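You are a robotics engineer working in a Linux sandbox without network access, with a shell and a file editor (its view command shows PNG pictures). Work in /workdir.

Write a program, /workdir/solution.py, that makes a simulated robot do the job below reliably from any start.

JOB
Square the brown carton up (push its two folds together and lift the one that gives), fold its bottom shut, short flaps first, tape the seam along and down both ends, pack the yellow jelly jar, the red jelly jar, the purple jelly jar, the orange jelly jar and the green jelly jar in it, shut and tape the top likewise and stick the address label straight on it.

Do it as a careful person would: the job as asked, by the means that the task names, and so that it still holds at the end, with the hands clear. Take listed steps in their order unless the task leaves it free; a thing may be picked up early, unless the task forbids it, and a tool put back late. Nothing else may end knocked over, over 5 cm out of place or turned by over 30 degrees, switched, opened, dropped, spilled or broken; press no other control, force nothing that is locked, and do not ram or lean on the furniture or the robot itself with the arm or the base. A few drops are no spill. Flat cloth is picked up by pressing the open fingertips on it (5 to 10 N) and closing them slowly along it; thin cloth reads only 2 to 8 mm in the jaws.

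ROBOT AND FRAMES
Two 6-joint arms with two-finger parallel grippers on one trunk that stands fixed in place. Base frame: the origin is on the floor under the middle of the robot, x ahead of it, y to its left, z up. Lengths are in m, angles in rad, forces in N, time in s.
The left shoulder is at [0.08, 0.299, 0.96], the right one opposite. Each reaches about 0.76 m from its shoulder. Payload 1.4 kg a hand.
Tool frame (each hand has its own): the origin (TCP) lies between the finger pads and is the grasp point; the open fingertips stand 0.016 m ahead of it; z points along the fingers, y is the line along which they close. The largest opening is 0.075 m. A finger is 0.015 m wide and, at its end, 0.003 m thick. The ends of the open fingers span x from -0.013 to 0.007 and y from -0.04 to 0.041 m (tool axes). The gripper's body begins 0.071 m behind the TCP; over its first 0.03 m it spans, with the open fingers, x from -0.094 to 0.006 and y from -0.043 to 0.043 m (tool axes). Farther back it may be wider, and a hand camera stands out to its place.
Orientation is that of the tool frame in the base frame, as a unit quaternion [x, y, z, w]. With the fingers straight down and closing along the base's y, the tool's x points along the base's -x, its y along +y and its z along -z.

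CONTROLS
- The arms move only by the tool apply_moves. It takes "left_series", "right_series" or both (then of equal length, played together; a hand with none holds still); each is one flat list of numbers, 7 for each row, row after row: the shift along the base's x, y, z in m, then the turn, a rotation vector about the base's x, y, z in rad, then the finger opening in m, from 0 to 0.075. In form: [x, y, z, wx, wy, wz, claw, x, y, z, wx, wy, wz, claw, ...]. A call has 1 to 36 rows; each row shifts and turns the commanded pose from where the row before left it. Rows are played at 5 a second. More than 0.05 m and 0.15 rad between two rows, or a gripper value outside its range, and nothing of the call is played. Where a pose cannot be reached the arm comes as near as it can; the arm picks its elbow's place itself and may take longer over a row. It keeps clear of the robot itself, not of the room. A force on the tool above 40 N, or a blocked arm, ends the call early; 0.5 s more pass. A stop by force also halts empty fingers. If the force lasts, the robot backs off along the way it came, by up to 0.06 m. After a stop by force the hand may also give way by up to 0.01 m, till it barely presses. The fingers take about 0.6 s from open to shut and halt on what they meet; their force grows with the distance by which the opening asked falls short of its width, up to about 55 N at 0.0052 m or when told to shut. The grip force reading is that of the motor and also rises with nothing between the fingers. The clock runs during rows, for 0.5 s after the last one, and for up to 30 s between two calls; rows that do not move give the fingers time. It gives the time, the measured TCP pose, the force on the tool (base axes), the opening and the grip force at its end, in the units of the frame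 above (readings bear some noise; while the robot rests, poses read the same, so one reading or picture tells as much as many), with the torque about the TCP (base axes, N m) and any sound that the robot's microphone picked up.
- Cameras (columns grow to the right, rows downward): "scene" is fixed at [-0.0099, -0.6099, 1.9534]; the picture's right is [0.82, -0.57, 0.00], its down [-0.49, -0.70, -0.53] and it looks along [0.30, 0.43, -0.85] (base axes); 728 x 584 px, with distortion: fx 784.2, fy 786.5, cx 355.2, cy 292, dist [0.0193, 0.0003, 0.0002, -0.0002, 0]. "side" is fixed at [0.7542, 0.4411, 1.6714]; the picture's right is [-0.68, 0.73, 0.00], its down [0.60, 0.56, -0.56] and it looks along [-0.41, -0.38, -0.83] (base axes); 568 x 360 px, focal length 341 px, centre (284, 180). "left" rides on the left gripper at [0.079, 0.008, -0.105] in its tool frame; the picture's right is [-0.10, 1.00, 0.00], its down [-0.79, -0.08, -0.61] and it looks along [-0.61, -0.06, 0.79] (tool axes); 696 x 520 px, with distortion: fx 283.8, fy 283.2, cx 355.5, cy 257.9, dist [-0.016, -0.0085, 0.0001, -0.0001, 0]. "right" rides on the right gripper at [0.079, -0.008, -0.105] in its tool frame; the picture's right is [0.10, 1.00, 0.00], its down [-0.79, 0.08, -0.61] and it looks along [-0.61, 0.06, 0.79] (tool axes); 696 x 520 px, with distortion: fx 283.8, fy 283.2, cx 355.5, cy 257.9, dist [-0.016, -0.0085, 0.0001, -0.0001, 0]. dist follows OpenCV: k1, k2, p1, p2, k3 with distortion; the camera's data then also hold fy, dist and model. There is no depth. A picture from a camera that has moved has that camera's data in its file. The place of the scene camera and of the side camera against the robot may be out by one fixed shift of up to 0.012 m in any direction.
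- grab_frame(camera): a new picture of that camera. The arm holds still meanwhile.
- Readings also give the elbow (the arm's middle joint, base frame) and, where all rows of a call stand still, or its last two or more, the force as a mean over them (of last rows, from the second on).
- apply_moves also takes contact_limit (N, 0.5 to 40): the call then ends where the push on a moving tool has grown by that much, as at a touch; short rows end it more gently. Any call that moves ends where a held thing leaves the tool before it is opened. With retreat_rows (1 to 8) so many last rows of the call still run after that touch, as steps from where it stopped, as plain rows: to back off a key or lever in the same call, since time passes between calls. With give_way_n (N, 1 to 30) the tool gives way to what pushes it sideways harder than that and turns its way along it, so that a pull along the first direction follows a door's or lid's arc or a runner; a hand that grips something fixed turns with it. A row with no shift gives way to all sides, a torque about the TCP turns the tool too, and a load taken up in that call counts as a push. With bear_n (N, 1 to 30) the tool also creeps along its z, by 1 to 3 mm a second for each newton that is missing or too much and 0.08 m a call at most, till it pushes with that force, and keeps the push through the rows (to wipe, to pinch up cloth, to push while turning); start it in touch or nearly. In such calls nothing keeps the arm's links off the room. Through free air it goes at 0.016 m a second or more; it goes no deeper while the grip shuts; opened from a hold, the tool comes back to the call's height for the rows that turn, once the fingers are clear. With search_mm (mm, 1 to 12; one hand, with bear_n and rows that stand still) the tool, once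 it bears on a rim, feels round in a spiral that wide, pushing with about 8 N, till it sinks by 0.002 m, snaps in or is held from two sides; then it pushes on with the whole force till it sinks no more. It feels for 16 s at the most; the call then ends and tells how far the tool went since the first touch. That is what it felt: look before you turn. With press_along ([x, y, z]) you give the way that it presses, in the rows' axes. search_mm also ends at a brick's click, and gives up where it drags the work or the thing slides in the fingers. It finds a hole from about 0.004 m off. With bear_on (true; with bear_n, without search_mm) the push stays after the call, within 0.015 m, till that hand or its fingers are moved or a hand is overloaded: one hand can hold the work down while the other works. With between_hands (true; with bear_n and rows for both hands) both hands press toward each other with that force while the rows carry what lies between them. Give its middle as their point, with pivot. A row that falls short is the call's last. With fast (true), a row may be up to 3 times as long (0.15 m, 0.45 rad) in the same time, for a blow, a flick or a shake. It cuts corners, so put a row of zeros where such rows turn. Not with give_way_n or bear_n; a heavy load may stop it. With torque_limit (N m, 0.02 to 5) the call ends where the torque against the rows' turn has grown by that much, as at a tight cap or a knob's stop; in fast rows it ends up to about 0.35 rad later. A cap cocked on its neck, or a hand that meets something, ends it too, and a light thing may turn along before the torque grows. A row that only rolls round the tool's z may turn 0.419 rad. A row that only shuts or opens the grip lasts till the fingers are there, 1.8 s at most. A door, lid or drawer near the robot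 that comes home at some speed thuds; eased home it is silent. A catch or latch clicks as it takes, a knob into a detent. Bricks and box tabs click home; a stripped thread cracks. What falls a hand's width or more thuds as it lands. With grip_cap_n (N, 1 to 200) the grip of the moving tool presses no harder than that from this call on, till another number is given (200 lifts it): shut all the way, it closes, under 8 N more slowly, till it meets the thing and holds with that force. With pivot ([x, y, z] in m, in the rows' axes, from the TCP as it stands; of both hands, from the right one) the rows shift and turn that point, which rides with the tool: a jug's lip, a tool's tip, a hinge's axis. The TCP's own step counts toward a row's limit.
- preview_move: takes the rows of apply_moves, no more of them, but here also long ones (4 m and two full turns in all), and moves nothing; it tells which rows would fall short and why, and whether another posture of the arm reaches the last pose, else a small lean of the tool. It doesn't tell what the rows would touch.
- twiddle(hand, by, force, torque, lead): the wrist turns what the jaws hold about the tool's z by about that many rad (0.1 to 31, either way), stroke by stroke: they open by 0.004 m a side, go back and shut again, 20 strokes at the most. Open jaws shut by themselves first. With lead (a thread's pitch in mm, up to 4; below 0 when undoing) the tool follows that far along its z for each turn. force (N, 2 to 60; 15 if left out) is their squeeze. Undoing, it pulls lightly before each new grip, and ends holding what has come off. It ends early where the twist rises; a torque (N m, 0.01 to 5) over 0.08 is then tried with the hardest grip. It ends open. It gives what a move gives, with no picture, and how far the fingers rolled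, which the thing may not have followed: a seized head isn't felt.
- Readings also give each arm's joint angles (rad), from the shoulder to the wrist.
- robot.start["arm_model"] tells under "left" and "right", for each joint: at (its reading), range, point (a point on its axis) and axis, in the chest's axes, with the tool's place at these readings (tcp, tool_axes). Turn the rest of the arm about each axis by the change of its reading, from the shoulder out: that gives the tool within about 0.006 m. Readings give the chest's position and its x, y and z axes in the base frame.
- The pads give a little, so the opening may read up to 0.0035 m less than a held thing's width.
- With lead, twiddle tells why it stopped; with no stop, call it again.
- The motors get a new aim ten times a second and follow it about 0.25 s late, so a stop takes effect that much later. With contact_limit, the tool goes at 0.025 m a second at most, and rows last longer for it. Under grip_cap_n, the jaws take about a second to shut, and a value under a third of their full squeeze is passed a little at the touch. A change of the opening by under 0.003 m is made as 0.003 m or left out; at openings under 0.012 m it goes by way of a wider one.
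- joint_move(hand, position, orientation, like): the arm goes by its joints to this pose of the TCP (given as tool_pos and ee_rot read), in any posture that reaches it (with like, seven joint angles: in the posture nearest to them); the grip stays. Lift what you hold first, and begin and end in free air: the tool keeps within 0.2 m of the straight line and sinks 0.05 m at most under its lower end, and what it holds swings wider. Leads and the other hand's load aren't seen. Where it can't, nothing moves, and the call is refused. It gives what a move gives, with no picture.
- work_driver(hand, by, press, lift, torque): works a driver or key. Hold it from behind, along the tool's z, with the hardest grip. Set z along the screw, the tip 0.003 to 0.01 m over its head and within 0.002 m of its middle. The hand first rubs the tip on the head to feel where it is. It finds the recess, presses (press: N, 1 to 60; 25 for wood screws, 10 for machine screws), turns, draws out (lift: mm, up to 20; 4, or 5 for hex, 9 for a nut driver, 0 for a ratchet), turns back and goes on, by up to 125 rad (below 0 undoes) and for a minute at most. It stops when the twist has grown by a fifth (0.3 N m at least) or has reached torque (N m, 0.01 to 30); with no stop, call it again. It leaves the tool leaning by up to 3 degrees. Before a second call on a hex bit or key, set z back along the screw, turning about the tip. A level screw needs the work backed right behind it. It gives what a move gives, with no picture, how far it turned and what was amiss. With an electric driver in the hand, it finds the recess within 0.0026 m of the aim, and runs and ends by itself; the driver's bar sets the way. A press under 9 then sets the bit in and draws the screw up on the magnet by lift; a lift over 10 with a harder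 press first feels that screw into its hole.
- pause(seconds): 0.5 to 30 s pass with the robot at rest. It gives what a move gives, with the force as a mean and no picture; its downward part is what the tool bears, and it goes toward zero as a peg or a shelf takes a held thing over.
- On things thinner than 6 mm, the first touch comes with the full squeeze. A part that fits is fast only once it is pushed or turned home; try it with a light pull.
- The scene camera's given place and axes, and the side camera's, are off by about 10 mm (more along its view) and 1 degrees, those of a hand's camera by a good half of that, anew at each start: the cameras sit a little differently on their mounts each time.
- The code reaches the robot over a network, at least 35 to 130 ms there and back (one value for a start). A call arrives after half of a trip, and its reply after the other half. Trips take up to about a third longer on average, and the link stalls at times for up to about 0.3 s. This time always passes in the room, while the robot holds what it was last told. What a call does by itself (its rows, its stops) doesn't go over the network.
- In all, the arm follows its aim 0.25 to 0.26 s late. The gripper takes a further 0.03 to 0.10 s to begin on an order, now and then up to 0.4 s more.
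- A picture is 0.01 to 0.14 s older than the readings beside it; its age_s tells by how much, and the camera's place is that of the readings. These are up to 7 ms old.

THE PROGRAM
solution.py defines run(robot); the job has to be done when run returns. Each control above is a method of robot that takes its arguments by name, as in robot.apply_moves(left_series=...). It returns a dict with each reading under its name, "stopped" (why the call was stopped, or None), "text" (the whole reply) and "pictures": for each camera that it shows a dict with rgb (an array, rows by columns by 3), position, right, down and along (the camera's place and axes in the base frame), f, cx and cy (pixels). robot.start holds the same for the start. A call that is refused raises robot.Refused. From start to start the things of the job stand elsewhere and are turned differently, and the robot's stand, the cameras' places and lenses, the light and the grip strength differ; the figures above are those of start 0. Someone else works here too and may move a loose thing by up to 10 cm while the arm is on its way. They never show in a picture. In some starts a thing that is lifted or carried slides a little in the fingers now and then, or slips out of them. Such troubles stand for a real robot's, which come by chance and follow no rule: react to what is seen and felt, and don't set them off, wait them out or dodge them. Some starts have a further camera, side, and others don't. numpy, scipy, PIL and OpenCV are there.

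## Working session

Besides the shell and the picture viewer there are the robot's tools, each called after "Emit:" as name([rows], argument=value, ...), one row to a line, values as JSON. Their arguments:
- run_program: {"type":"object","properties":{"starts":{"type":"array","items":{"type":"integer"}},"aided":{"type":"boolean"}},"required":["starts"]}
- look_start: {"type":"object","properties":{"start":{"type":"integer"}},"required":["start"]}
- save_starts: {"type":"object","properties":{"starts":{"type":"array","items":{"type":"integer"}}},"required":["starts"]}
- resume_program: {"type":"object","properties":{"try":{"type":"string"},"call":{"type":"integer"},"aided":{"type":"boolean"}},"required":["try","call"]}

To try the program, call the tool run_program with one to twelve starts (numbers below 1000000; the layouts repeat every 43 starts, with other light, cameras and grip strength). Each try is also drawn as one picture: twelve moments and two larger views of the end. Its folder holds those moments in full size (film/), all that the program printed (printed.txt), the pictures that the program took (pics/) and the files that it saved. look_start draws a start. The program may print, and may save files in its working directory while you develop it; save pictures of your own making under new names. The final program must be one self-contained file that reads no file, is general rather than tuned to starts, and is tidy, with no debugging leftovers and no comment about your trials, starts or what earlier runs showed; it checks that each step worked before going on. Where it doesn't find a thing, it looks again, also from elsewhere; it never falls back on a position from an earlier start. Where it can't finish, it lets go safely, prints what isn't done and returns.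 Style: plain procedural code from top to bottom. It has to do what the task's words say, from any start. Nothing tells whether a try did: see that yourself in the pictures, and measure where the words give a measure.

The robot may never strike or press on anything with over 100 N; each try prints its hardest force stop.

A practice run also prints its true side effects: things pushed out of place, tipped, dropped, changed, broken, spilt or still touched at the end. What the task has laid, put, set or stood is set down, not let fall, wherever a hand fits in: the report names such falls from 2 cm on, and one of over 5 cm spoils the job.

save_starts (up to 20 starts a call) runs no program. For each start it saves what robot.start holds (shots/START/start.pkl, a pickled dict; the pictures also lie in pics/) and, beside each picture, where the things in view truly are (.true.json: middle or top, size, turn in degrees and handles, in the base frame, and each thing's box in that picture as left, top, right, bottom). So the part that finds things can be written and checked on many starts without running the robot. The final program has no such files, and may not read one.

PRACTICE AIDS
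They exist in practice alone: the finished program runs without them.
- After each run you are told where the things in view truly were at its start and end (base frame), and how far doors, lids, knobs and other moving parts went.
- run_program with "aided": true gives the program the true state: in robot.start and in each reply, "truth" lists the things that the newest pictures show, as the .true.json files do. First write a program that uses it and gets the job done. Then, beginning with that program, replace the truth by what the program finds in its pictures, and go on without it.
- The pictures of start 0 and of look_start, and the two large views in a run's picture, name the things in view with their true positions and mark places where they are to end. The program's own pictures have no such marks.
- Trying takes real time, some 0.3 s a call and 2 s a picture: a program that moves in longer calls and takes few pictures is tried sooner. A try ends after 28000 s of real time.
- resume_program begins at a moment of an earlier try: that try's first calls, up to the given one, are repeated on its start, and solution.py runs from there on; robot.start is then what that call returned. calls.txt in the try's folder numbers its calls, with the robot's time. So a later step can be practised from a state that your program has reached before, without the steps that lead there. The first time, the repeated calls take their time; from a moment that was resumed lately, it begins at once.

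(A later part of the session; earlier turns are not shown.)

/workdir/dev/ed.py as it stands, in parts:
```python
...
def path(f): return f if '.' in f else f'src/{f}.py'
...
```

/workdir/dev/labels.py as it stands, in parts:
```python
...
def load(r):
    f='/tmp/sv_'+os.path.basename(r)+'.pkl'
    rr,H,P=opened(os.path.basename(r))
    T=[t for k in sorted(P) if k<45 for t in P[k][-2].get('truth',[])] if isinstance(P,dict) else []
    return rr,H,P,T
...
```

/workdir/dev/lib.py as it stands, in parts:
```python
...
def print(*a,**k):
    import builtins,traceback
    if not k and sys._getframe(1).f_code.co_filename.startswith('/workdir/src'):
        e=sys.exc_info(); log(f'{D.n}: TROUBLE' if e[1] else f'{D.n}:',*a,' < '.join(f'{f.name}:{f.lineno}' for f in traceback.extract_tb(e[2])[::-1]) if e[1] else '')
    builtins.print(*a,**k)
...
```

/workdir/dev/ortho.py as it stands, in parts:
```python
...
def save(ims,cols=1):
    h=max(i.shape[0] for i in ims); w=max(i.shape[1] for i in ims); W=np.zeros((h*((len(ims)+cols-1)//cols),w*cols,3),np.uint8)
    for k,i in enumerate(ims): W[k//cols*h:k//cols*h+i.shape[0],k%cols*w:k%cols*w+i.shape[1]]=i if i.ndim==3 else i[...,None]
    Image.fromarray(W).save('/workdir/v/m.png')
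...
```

View /workdir/runs/143_start2004/film.png

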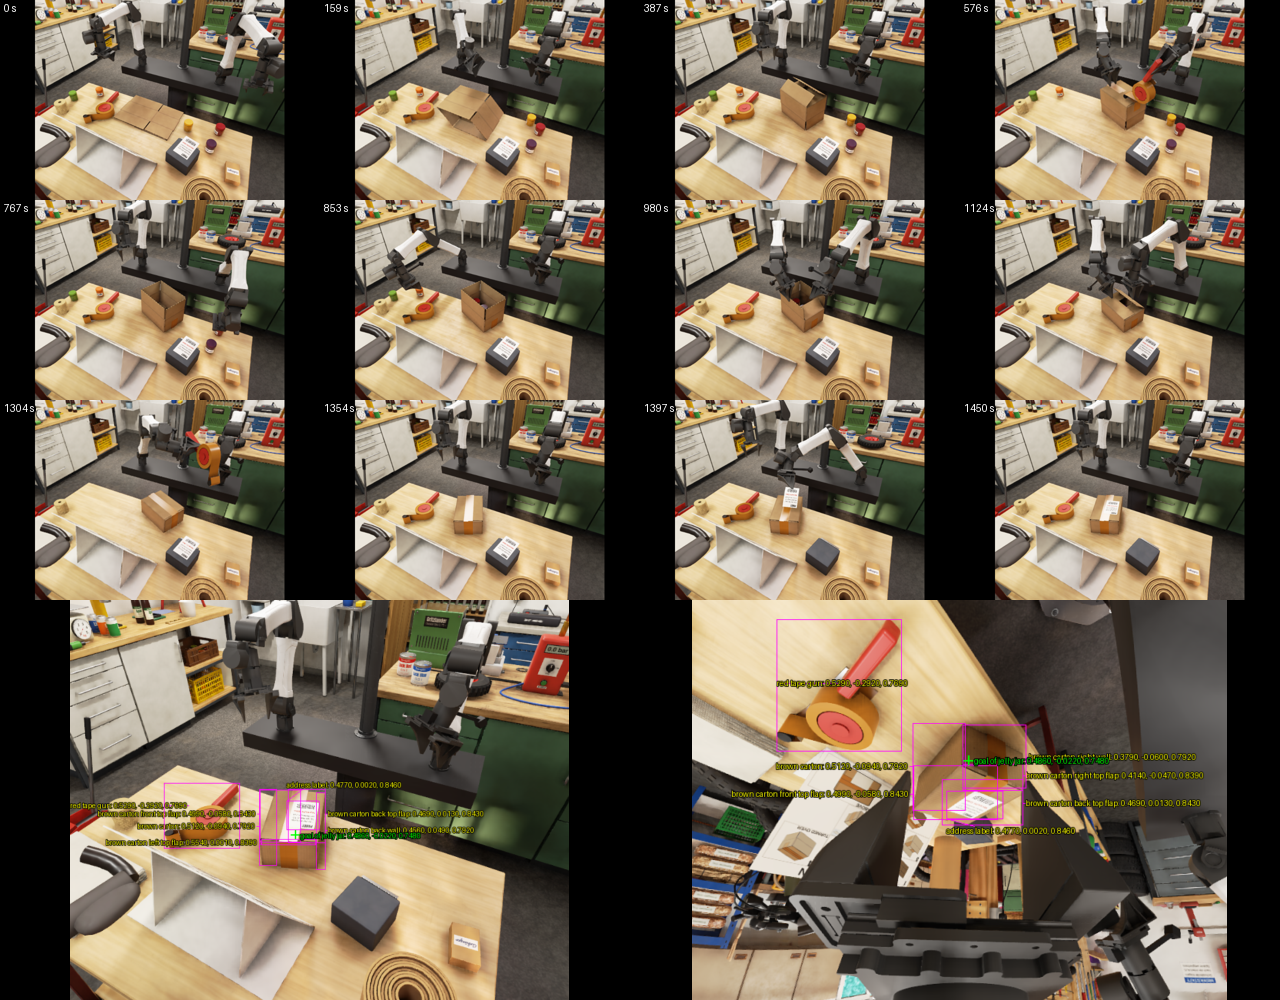

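```bash
cd /workdir; cmp solution.py solution_143.py && echo same; ls runs | grep '^143'; ls runs/143_start2000 runs/143_start2000/film; ls runs/143_start2000/pics | wc -l; ls runs/143_start2000/pics | tail -30; cat runs/143_start2000/printed.txt | tail -40
```

```text
same
143_start2000
143_start2001
143_start2002
143_start2003
143_start2004
143_start2005
143_start2006
143_start2007
143_start2008
143_start2009
143_start2010
143_start2011
runs/143_start2000:
calls.txt
film
film.png
pics
printed.txt
solution.py

runs/143_start2000/film:
00_0s.png
01_114s.png
02_229s.png
03_521s.png
04_642s.png
05_738s.png
06_817s.png
07_931s.png
08_1009s.png
09_1177s.png
10_1246s.png
11_1320s.png
384
850_left.json
850_left.png
851_right.json
851_right.png
852_scene.json
852_scene.png
856_left.json
856_left.png
857_scene.json
857_scene.png
867_left.json
867_left.png
868_right.json
868_right.png
869_scene.json
869_scene.png
872_left.json
872_left.png
873_right.json
873_right.png
874_scene.json
874_scene.png
903_left.json
903_left.png
906_left.json
906_left.png
907_right.json
907_right.png
908_scene.json
908_scene.png
The carton is packed, taped and labelled.
```

```bash
cd /workdir; cat > dev/mont_end.py <<'E'
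import glob,sys
from PIL import Image, ImageDraw
ims=[]
for d in sorted(glob.glob('runs/143_start*')):
    f=sorted(glob.glob(d+'/film/11_*'))[0]
    im=Image.open(f).convert('RGB'); ims.append((d[-4:],im))
print(ims[0][1].size)
w,h=ims[0][1].size
s=0.75
W,H=int(w*s),int(h*s)
for k in range(2):
    M=Image.new('RGB',(W*3,H*2))
    for i,(n,im) in enumerate(ims[k*6:k*6+6]):
        t=im.resize((W,H)); ImageDraw.Draw(t).text((5,5),n,fill=(255,0,0)); M.paste(t,((i%3)*W,(i//3)*H))
    M.save(f'v/m{k}.png')
E
python3 dev/mont_end.py; ls runs/143_start2000/pics | grep png | tr '\n' ' '
```

```text
(640, 400)
000_left.png 000_right.png 000_scene.png 000_side.png 003_left.png 004_right.png 008_left.png 009_right.png 012_left.png 013_right.png 017_left.png 018_right.png 021_left.png 022_right.png 026_left.png 027_right.png 030_left.png 031_right.png 035_left.png 036_right.png 040_left.png 041_right.png 046_scene.png 049_left.png 050_scene.png 054_left.png 055_scene.png 073_left.png 074_right.png 075_scene.png 091_left.png 092_right.png 093_scene.png 098_left.png 099_right.png 100_scene.png 110_left.png 111_right.png 112_scene.png 127_left.png 128_right.png 129_scene.png 133_left.png 134_right.png 135_scene.png 148_left.png 149_right.png 150_scene.png 163_left.png 164_right.png 165_scene.png 177_left.png 178_right.png 179_scene.png 202_left.png 203_right.png 204_scene.png 217_left.png 218_right.png 219_scene.png 224_left.png 225_right.png 226_scene.png 256_left.png 257_right.png 258_scene.png 272_left.png 273_right.png 274_scene.png 285_left.png 286_right.png 287_scene.png 290_right.png 291_scene.png 299_left.png 300_right.png 301_scene.png 339_left.png 340_right.png 341_scene.png 390_left.png 391_right.png 392_scene.png 395_left.png 399_right.png 404_left.png 405_right.png 406_scene.png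 418_left.png 419_right.png 420_scene.png 423_left.png 424_right.png 425_scene.png 434_left.png 435_right.png 436_scene.png 443_left.png 444_scene.png 449_left.png 450_scene.png 457_left.png 458_right.png 459_scene.png 474_left.png 475_scene.png 478_left.png 479_scene.png 483_left.png 484_scene.png 490_left.png 491_right.png 492_scene.png 504_left.png 505_scene.png 508_left.png 509_scene.png 517_left.png 518_right.png 519_scene.png 534_right.png 535_scene.png 538_right.png 539_scene.png 547_left.png 548_right.png 549_scene.png 560_right.png 561_scene.png 564_right.png 565_scene.png 572_left.png 573_right.png 574_scene.png 598_left.png 599_right.png 600_scene.png 609_left.png 610_right.png 611_scene.png 621_left.png 622_right.png 623_scene.png 648_left.png 649_right.png 650_scene.png 662_left.png 663_right.png 664_scene.png 669_left.png 670_right.png 671_scene.png 694_left.png 695_right.png 696_scene.png 709_left.png 710_right.png 711_scene.png 721_left.png 722_right.png 723_scene.png 726_right.png 727_scene.png 736_left.png 737_right.png 738_scene.png 775_left.png 776_right.png 777_scene.png 830_left.png 831_right.png 832_scene.png 835_left.png 839_right.png 842_left.png 843_right.png 844_scene.png 850_left.png 851_right.png 852_scene.png 856_left.png 857_scene.png 867_left.png 868_right.png 869_scene.png 872_left.png 873_right.png 874_scene.png 903_left.png 906_left.png 907_right.png 908_scene.png 
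```

View /workdir/v/m0.png

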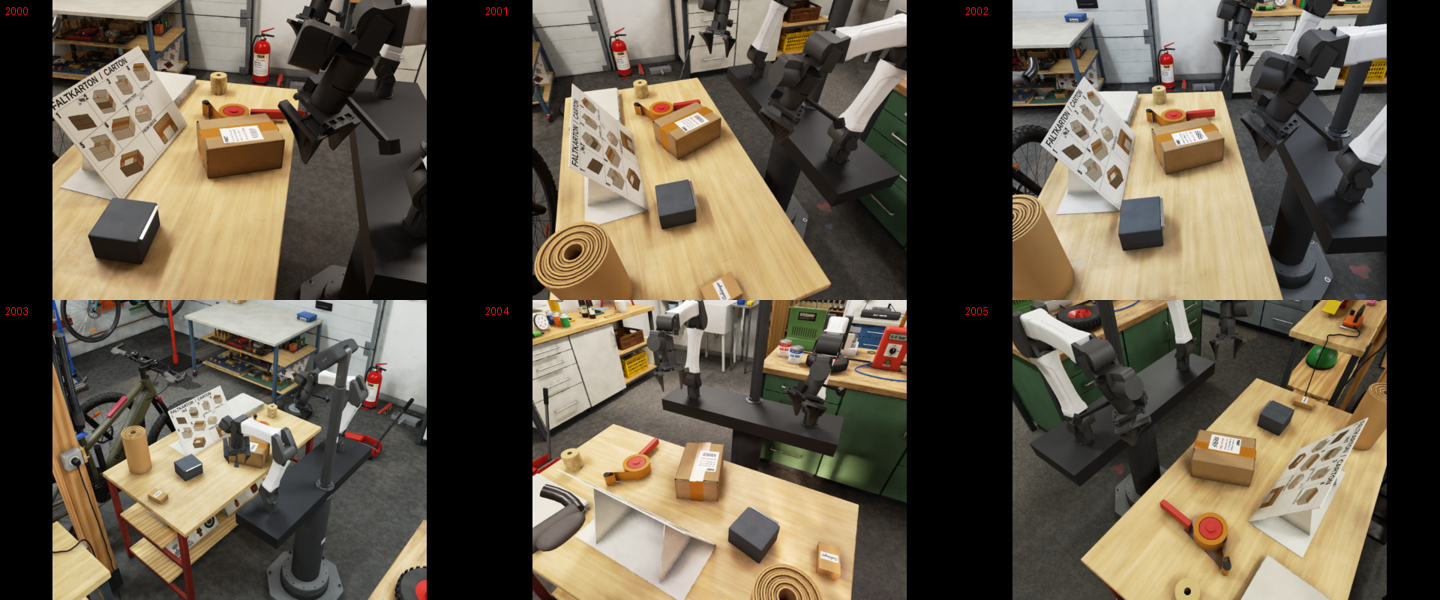

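View /workdir/v/m1.png

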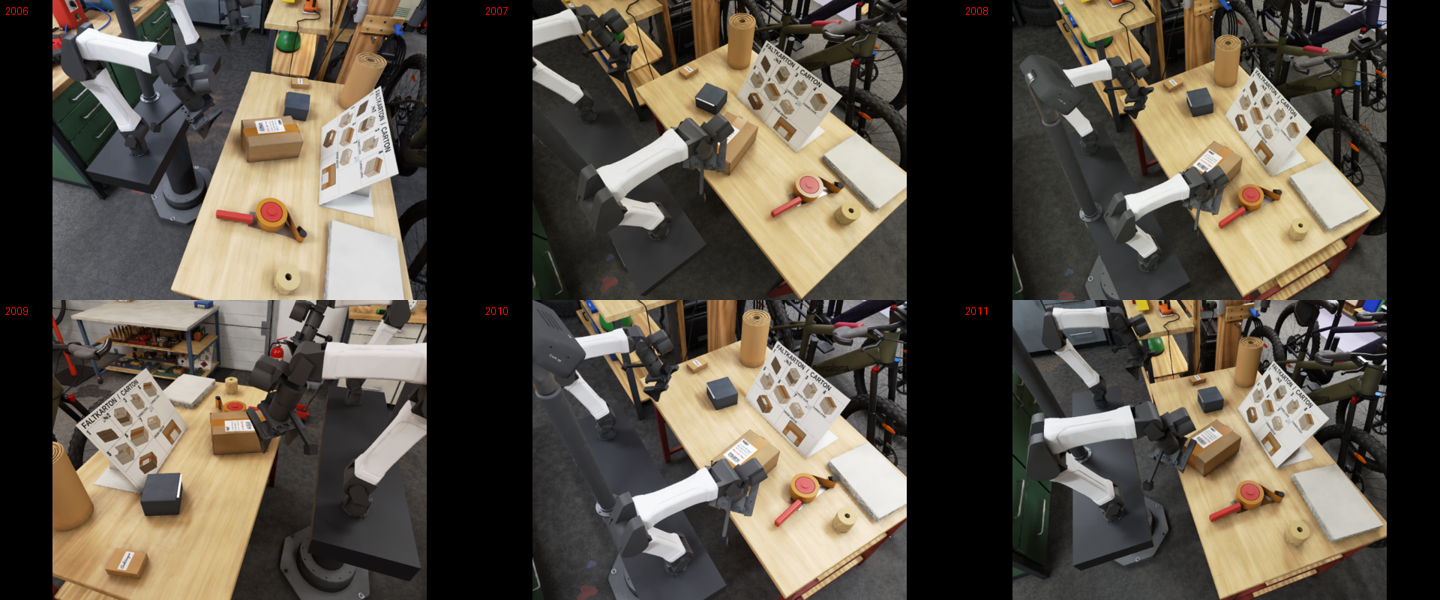

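```bash
cd /workdir; grep -n "def tape_missing" -A75 solution.py; grep -n "^def job" -A70 solution.py; cat runs/143_start2000/pics/835_left.json; sed -n 1,5p runs/143_start2000/calls.txt | cut -c1-300
```

```text
2225:def tape_missing(hand):
2226-    """Whether a place on this hand's half of the seam, or on its end wall, has neither more colour nor more gloss than the card beside it."""
2227-    places = [(u, CARD + 0.001) for u in np.arange(0, 0.101, 0.02)] + [(HALF_LENGTH + CARD + 0.002, -z) for z in (0.012, 0.03)]
2228-    slant = 1 / np.tan(rad(S.box.skew))
2229-    points = np.array([[(END[hand] * u + slant * w, w, z) for w in (-0.045, -0.01, 0.01, 0.045)] for u, z in places]) @ S.box.axes.T + S.box.middle
2230-    most = np.full(len(places), np.nan)
2231-    for view in [look_from(hand, *END_VIEW[hand]), *S.views]:
2232-        pixels, shown = project(view, points)
2233-        shown &= ~hidden(points.reshape(-1, 3), view["place"], S.box.boxes).reshape(shown.shape)
2234-        colours = sample(view["smooth"], pixels) + 1
2235-        vivid, bright = (x[:, 1:3].mean(1) - x[:, ::3].mean(1) for x in (1 - colours.min(2) / colours.max(2), np.log(colours.max(2))))
2236-        clear = shown.all(1) & (np.linalg.norm(pixels[:, 0] - pixels[:, 3], axis=1) > 25)
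2237-        most = np.fmax(most, np.where(clear, abs(vivid) + bright.clip(0), np.nan))
2238-    return (most < 0.06).any()
2239-
2240-
2241-# ---------------------------------------------------------------- turning the carton over
2242-
2243-SQUEEZE, PIVOT, LYING_PLACES = 7, vec(0, -0.04, -0.005), [(0.435, 0), (0.43, -0.02), (0.425, -0.04)]
2244-# The carton's pitch, the share of its way, and the gap under it.
2245-TIPPING = [(0, 0, 0.008), (15, 0.2, 0.012), (30, 0.5, 0.012), (45, 0.8, 0.012), (60, 1, 0.012), (75, 1, 0.012), (90, 1, 0.01), (90, 1, -0.002)]
2246-
2247-
2248-def squeezing(centre, yaw, pitch=0.0, gap=0.0, press=0.0):
2249-    """Both hands' fingertips on the end walls of a carton that is placed like this, near the wall that is to come on top."""
2250-    waypoints = {}
2251-    for hand, lean, aslant, spin in ((LEFT, 60 + pitch / 8, 34, 30), (RIGHT, 42 + pitch / 3, 40, 300)):
2252-        out, along = END[hand] * EX, vec(0, np.sin(rad(lean)), -np.cos(rad(lean)))
2253-        R = tool_axes(along * np.cos(rad(aslant)) - out * np.sin(rad(aslant)), -out) @ rot_z(rad(spin))
2254-        base = frame(centre, rot_z(rad(yaw)) @ rot_x(-rad(pitch)))
2255-        waypoints[hand] = on(base, out * (HALF_LENGTH + CARD + 0.003 + gap) + PIVOT, R, 0.0, -press * out)
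2256-    return waypoints
2257-
2258-
2259-def tip_over():
2260-    """Lifts the carton between both hands and lays it down with its open end toward the robot; its own weight turns it that way too."""
2261-    def way_to(goal):
2262-        for pitch, share, height in TIPPING:
2263-            depth = (WALL / 2 + FLAP) * np.cos(rad(pitch)) + (HALF_WIDTH + CARD) * np.sin(rad(pitch))
2264-            yield vec(*(centre + share * (goal - centre))[:2], S.table + depth + height), yaw + share * (-90 - yaw), pitch
2265-
2266-    def room(goal):
2267-        tipped = [(place, rot_z(rad(yaw)) @ rot_x(-rad(pitch))) for place, yaw, pitch in way_to(goal) if pitch > 20]
2268-        return room_on_way([frame(place + axes[:, 2] * WALL / 2, axes) for place, axes in tipped])
2269-
2270-    for hand, waypoint in squeezing(body(S.box) + 0.03 * EZ, S.box.yaw, 0, 0.04).items():
2271-        travel(hand, waypoint)
2272-    see_carton(0.005, 2)
2273-    centre, yaw = body(S.box), S.box.yaw
2274-    together(squeezing(centre, yaw, 0, 0.02), speed=0.1)
2275-    settle(*HANDS)
2276-    together(squeezing(centre, yaw), *[squeezing(centre, yaw, 0, 0, SQUEEZE)] * 2, speed=0.04)
2277-    goal, _ = choose([vec(x, y, S.table + HALF_WIDTH + CARD) for x, y in LYING_PLACES], room, 0.015)
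2278-    together(*[squeezing(*step, 0, SQUEEZE) for step in way_to(goal)], speed=0.05)
2279-    together(*[squeezing(goal + up * EZ, -90, 90, gap) for up, gap in ((0, 0), (0, 0.02), (0.05, 0.04))], speed=0.05)
2280-    S.box = carton(goal[0] - WALL / 2, goal[1], S.table, -90, 90, [0] * 4, LYING, 90)
2281-    rest(*HANDS)
2282-    see_carton(0.012, 6)
2283-
2284-
2285-# ---------------------------------------------------------------- the jars
2286-
2287-# For each hand, the places in the carton that it can fill: u, w, and the hand's heading and tilt there.
2288-SLOTS = {LEFT: [(-0.075, -0.014, 0, -12), (0.075, -0.014, 180, -12), (0.0, -0.016, 0, -6)],
2289-         RIGHT: [(0.039, 0.042, -100, -12), (-0.039, 0.042, -90, -12), (0.0, -0.042, 75, -12)]}
2290-PACKING_TILT, RIGHTING, FLOOR, TIGHT = -12, (0, -30), 2 * CARD, -0.5
2291-
2292-
2293-def jar_grip(p, heading, tilt, claw=0.07):
2294-    """From above the fingers hold the lid; from the side they reach farther round the jar."""
2295-    R, height, short = pointing(heading, tilt), np.interp(tilt, (20, 60), (0.057, 0.047)), np.interp(tilt, (15, 45), (0.008, 0))
2296-    return p + height * EZ - short * R[:, 2] + 0.003 * R[:, 0], R, claw, NO_PUSH
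2297-
2298-
2299-def jar_heading(hand, name, p, tilt, packing=False):
2300-    """The hand's heading for a jar that stands at p, and how well it fits, now or when the carton stands ready for packing."""
{"position": [0.439, 0.2823, 0.96], "right": [0.8589, 0.5074, 0.0693], "down": [0.1133, -0.3202, 0.9406], "along": [0.4995, -0.8, -0.3324], "f": 283.8, "cx": 355.5, "cy": 257.9, "fy": 283.2, "dist": [-0.016, -0.0085, 0.0001, -0.0001, 0], "model": "radial", "age_s": 0.048}1 2.7 s apply_moves
2 3.8 s pause
3 3.8 s grab_frame
4 4.0 s grab_frame
5 6.4 s apply_moves
```

```bash
cd /workdir; cat > dev/mont_walls.py <<'E'
import glob,sys,json,os
import numpy as np
from PIL import Image, ImageDraw
def walls(d):
    out=[]
    for f in sorted(glob.glob(d+'/pics/*_left.json')+glob.glob(d+'/pics/*_right.json'), key=lambda f:int(os.path.basename(f).split('_')[0])):
        j=json.load(open(f)); n=int(os.path.basename(f).split('_')[0])
        if n>250 and j['along'][2]>-0.5 and j['position'][2]<1.02 and not os.path.exists(f"{d}/pics/{n+1:03d}_scene.png") and not os.path.exists(f"{d}/pics/{n+2:03d}_scene.png"):
            out.append(f[:-5]+'.png')
    return out
for d in sorted(glob.glob('runs/143_start*')):
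    print(d[-4:],[os.path.basename(f) for f in walls(d)])
ds=sorted(glob.glob('runs/143_start*'))
for k in range(4):
    M=Image.new('RGB',(480*4,360*3))
    for r,d in enumerate(ds[k*3:k*3+3]):
        for c,f in enumerate(walls(d)[-4:]):
            t=Image.open(f).convert('RGB').crop((116,60,596,420)); ImageDraw.Draw(t).text((5,5),d[-4:]+' '+os.path.basename(f),fill=(255,0,0)); M.paste(t,(c*480,r*360))
    M.save(f'v/w{k}.png')
E
python3 dev/mont_walls.py
```

```text
2000 ['835_left.png', '839_right.png', '903_left.png']
2001 ['869_left.png', '873_right.png', '938_left.png']
2002 ['851_left.png', '855_right.png', '919_left.png']
2003 ['836_left.png', '840_right.png', '900_left.png']
2004 ['892_left.png', '896_right.png']
2005 ['845_left.png', '849_right.png', '903_left.png']
2006 ['899_left.png', '903_right.png', '968_left.png']
2007 ['933_left.png', '937_right.png', '1021_left.png']
2008 ['822_left.png', '826_right.png', '890_left.png']
2009 ['830_left.png', '834_right.png', '890_left.png']
2010 ['837_left.png', '841_right.png', '903_left.png']
2011 ['834_left.png', '838_right.png', '896_left.png']
```

View /workdir/v/w0.png

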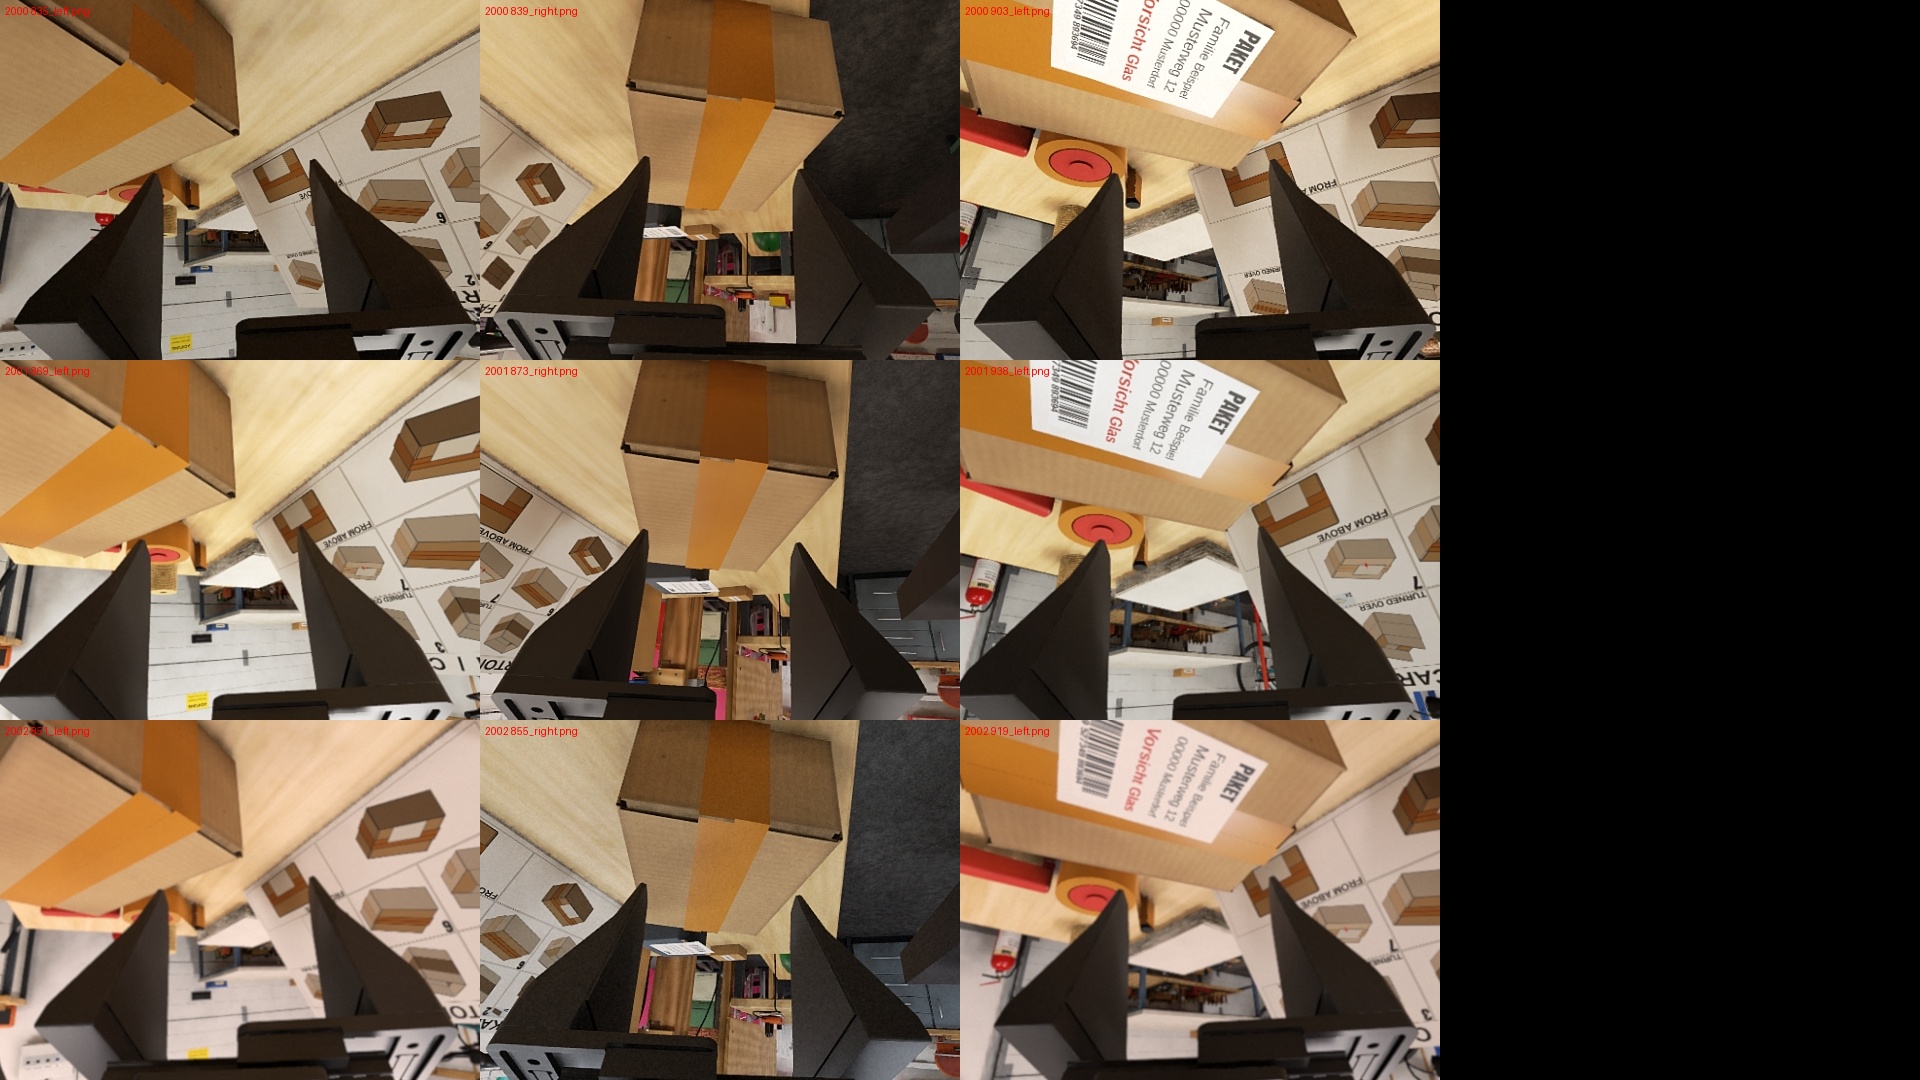

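```bash
cd /workdir; cat > dev/mont_walls.py <<'E'
import glob,sys,json,os
import numpy as np
from PIL import Image, ImageDraw
def walls(d):
    out=[]
    for f in sorted(glob.glob(d+'/pics/*_left.json')+glob.glob(d+'/pics/*_right.json'), key=lambda f:int(os.path.basename(f).split('_')[0])):
        n=int(os.path.basename(f).split('_')[0])
        if n>250 and not os.path.exists(f"{d}/pics/{n+1:03d}_scene.png") and not os.path.exists(f"{d}/pics/{n+2:03d}_scene.png"):
            out.append(f[:-5]+'.png')
    return out
ds=sorted(glob.glob('runs/143_start*'))
for d in ds:
    print(d[-4:],[os.path.basename(f) for f in walls(d)])
for k in range(3):
    M=Image.new('RGB',(440*4,300*4))
    for r,d in enumerate(ds[k*4:k*4+4]):
        for c,f in enumerate(walls(d)[:4]):
            t=Image.open(f).convert('RGB').crop((60,0,500,300)).rotate(180); ImageDraw.Draw(t).text((5,5),d[-4:]+' '+os.path.basename(f),fill=(255,0,0)); M.paste(t,(c*440,r*300))
    M.save(f'v/w{k}.png')
E
python3 dev/mont_walls.py
```

```text
2000 ['395_left.png', '399_right.png', '835_left.png', '839_right.png', '903_left.png']
2001 ['394_left.png', '398_right.png', '869_left.png', '873_right.png', '938_left.png']
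2002 ['396_left.png', '400_right.png', '851_left.png', '855_right.png', '919_left.png']
2003 ['375_left.png', '379_right.png', '836_left.png', '840_right.png', '900_left.png']
2004 ['445_left.png', '449_right.png', '892_left.png', '896_right.png', '968_left.png']
2005 ['387_left.png', '391_right.png', '845_left.png', '849_right.png', '903_left.png']
2006 ['369_left.png', '373_right.png', '899_left.png', '903_right.png', '968_left.png']
2007 ['462_left.png', '466_right.png', '933_left.png', '937_right.png', '1021_left.png']
2008 ['366_left.png', '372_left.png', '376_right.png', '822_left.png', '826_right.png', '890_left.png']
2009 ['397_left.png', '401_right.png', '830_left.png', '834_right.png', '890_left.png']
2010 ['378_left.png', '382_right.png', '837_left.png', '841_right.png', '903_left.png']
2011 ['397_left.png', '401_right.png', '834_left.png', '838_right.png', '896_left.png']
```

View /workdir/v/w0.png

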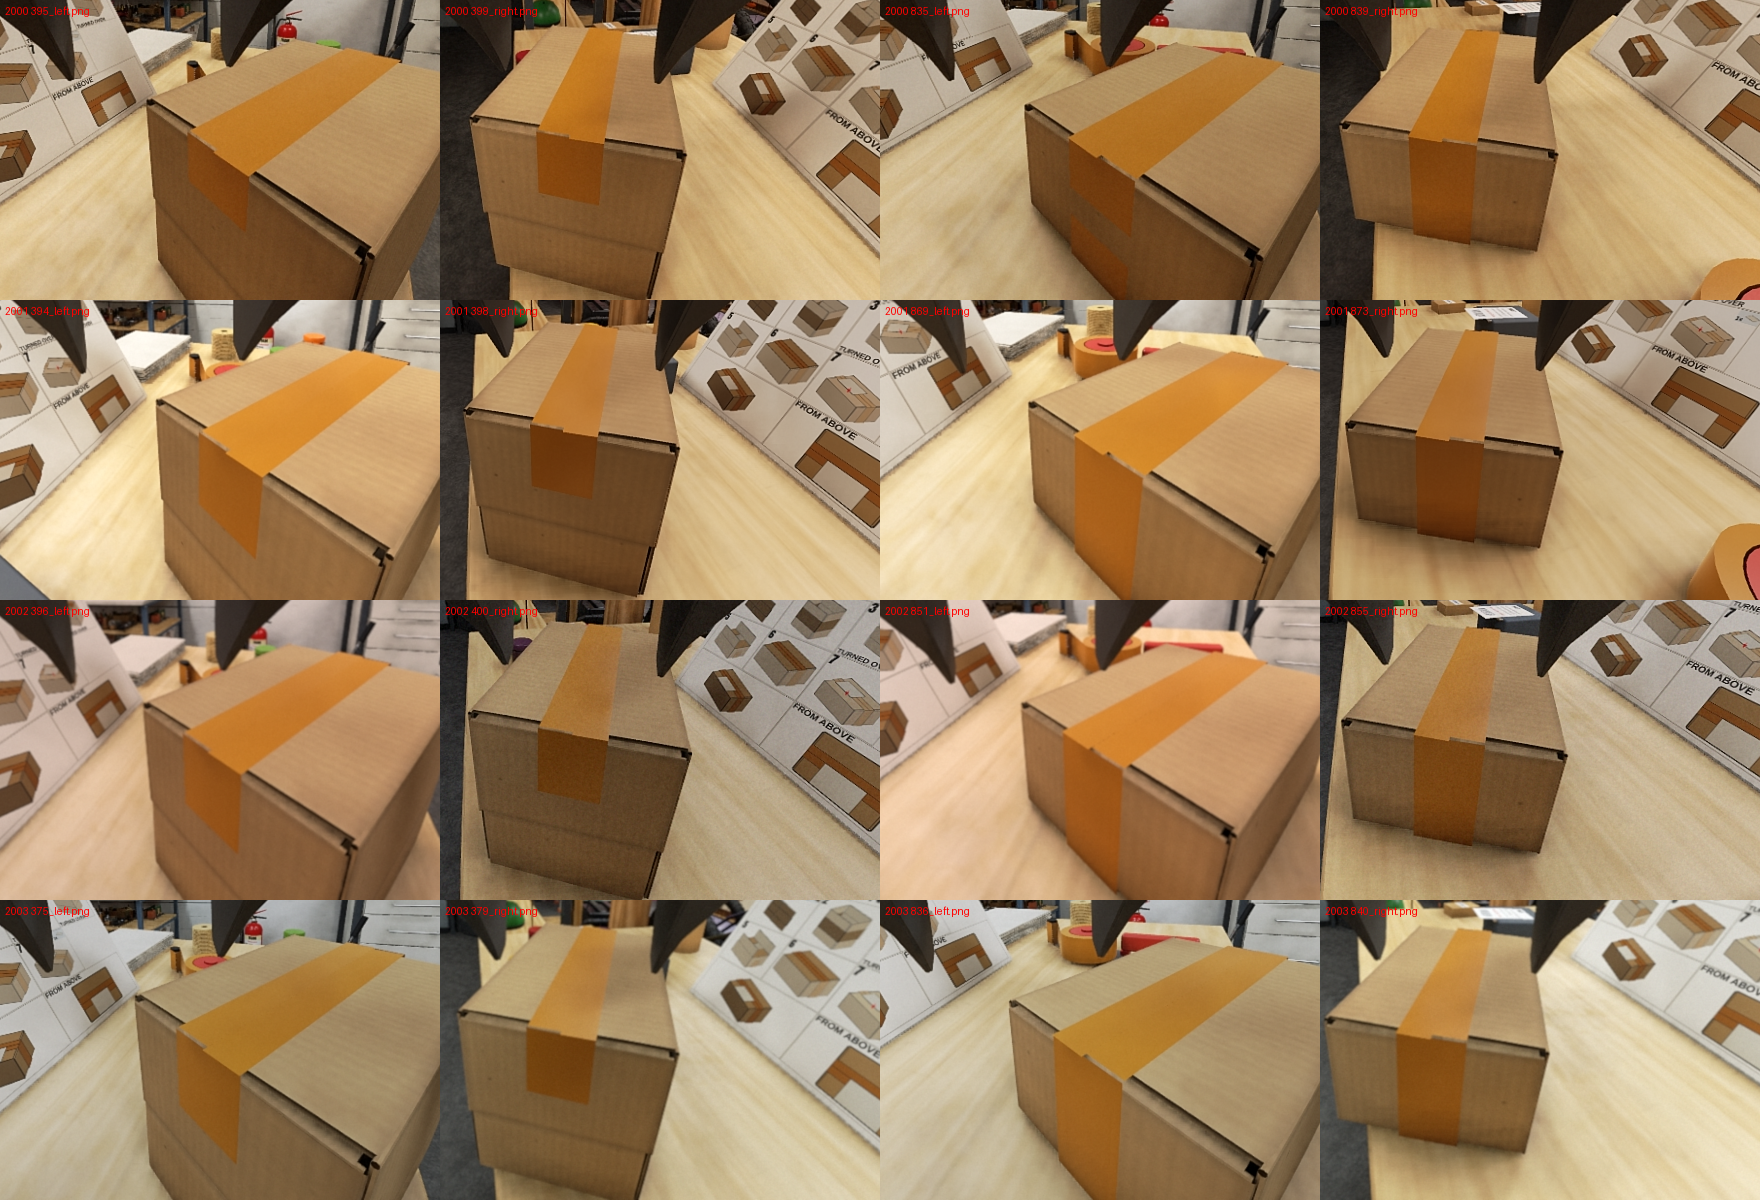

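View /workdir/v/w1.png

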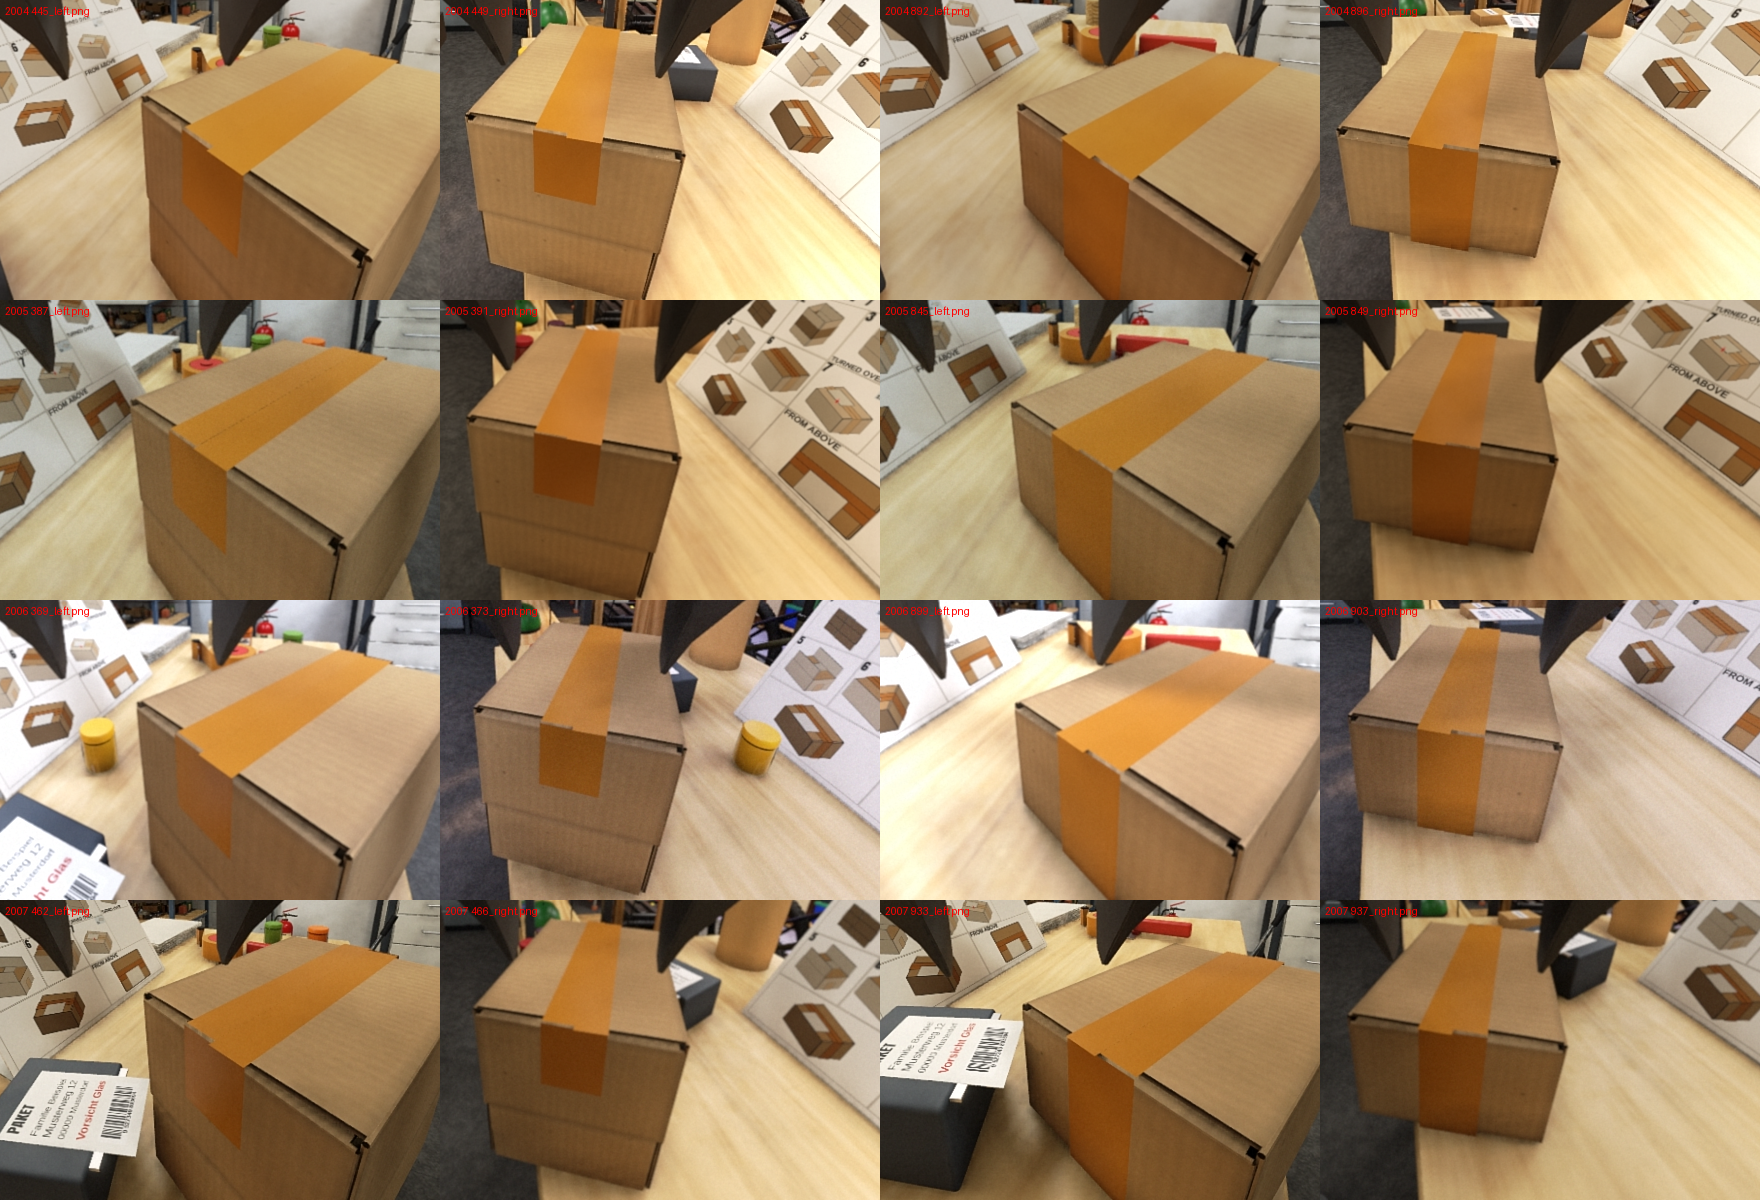

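```bash
cd /workdir; sed -i 's/for c,f in enumerate(walls(d)\[:4\]):/for c,f in enumerate(walls(d)[-5:-1]):/' dev/mont_walls.py; python3 dev/mont_walls.py >/dev/null
```

```text
(no output)
```

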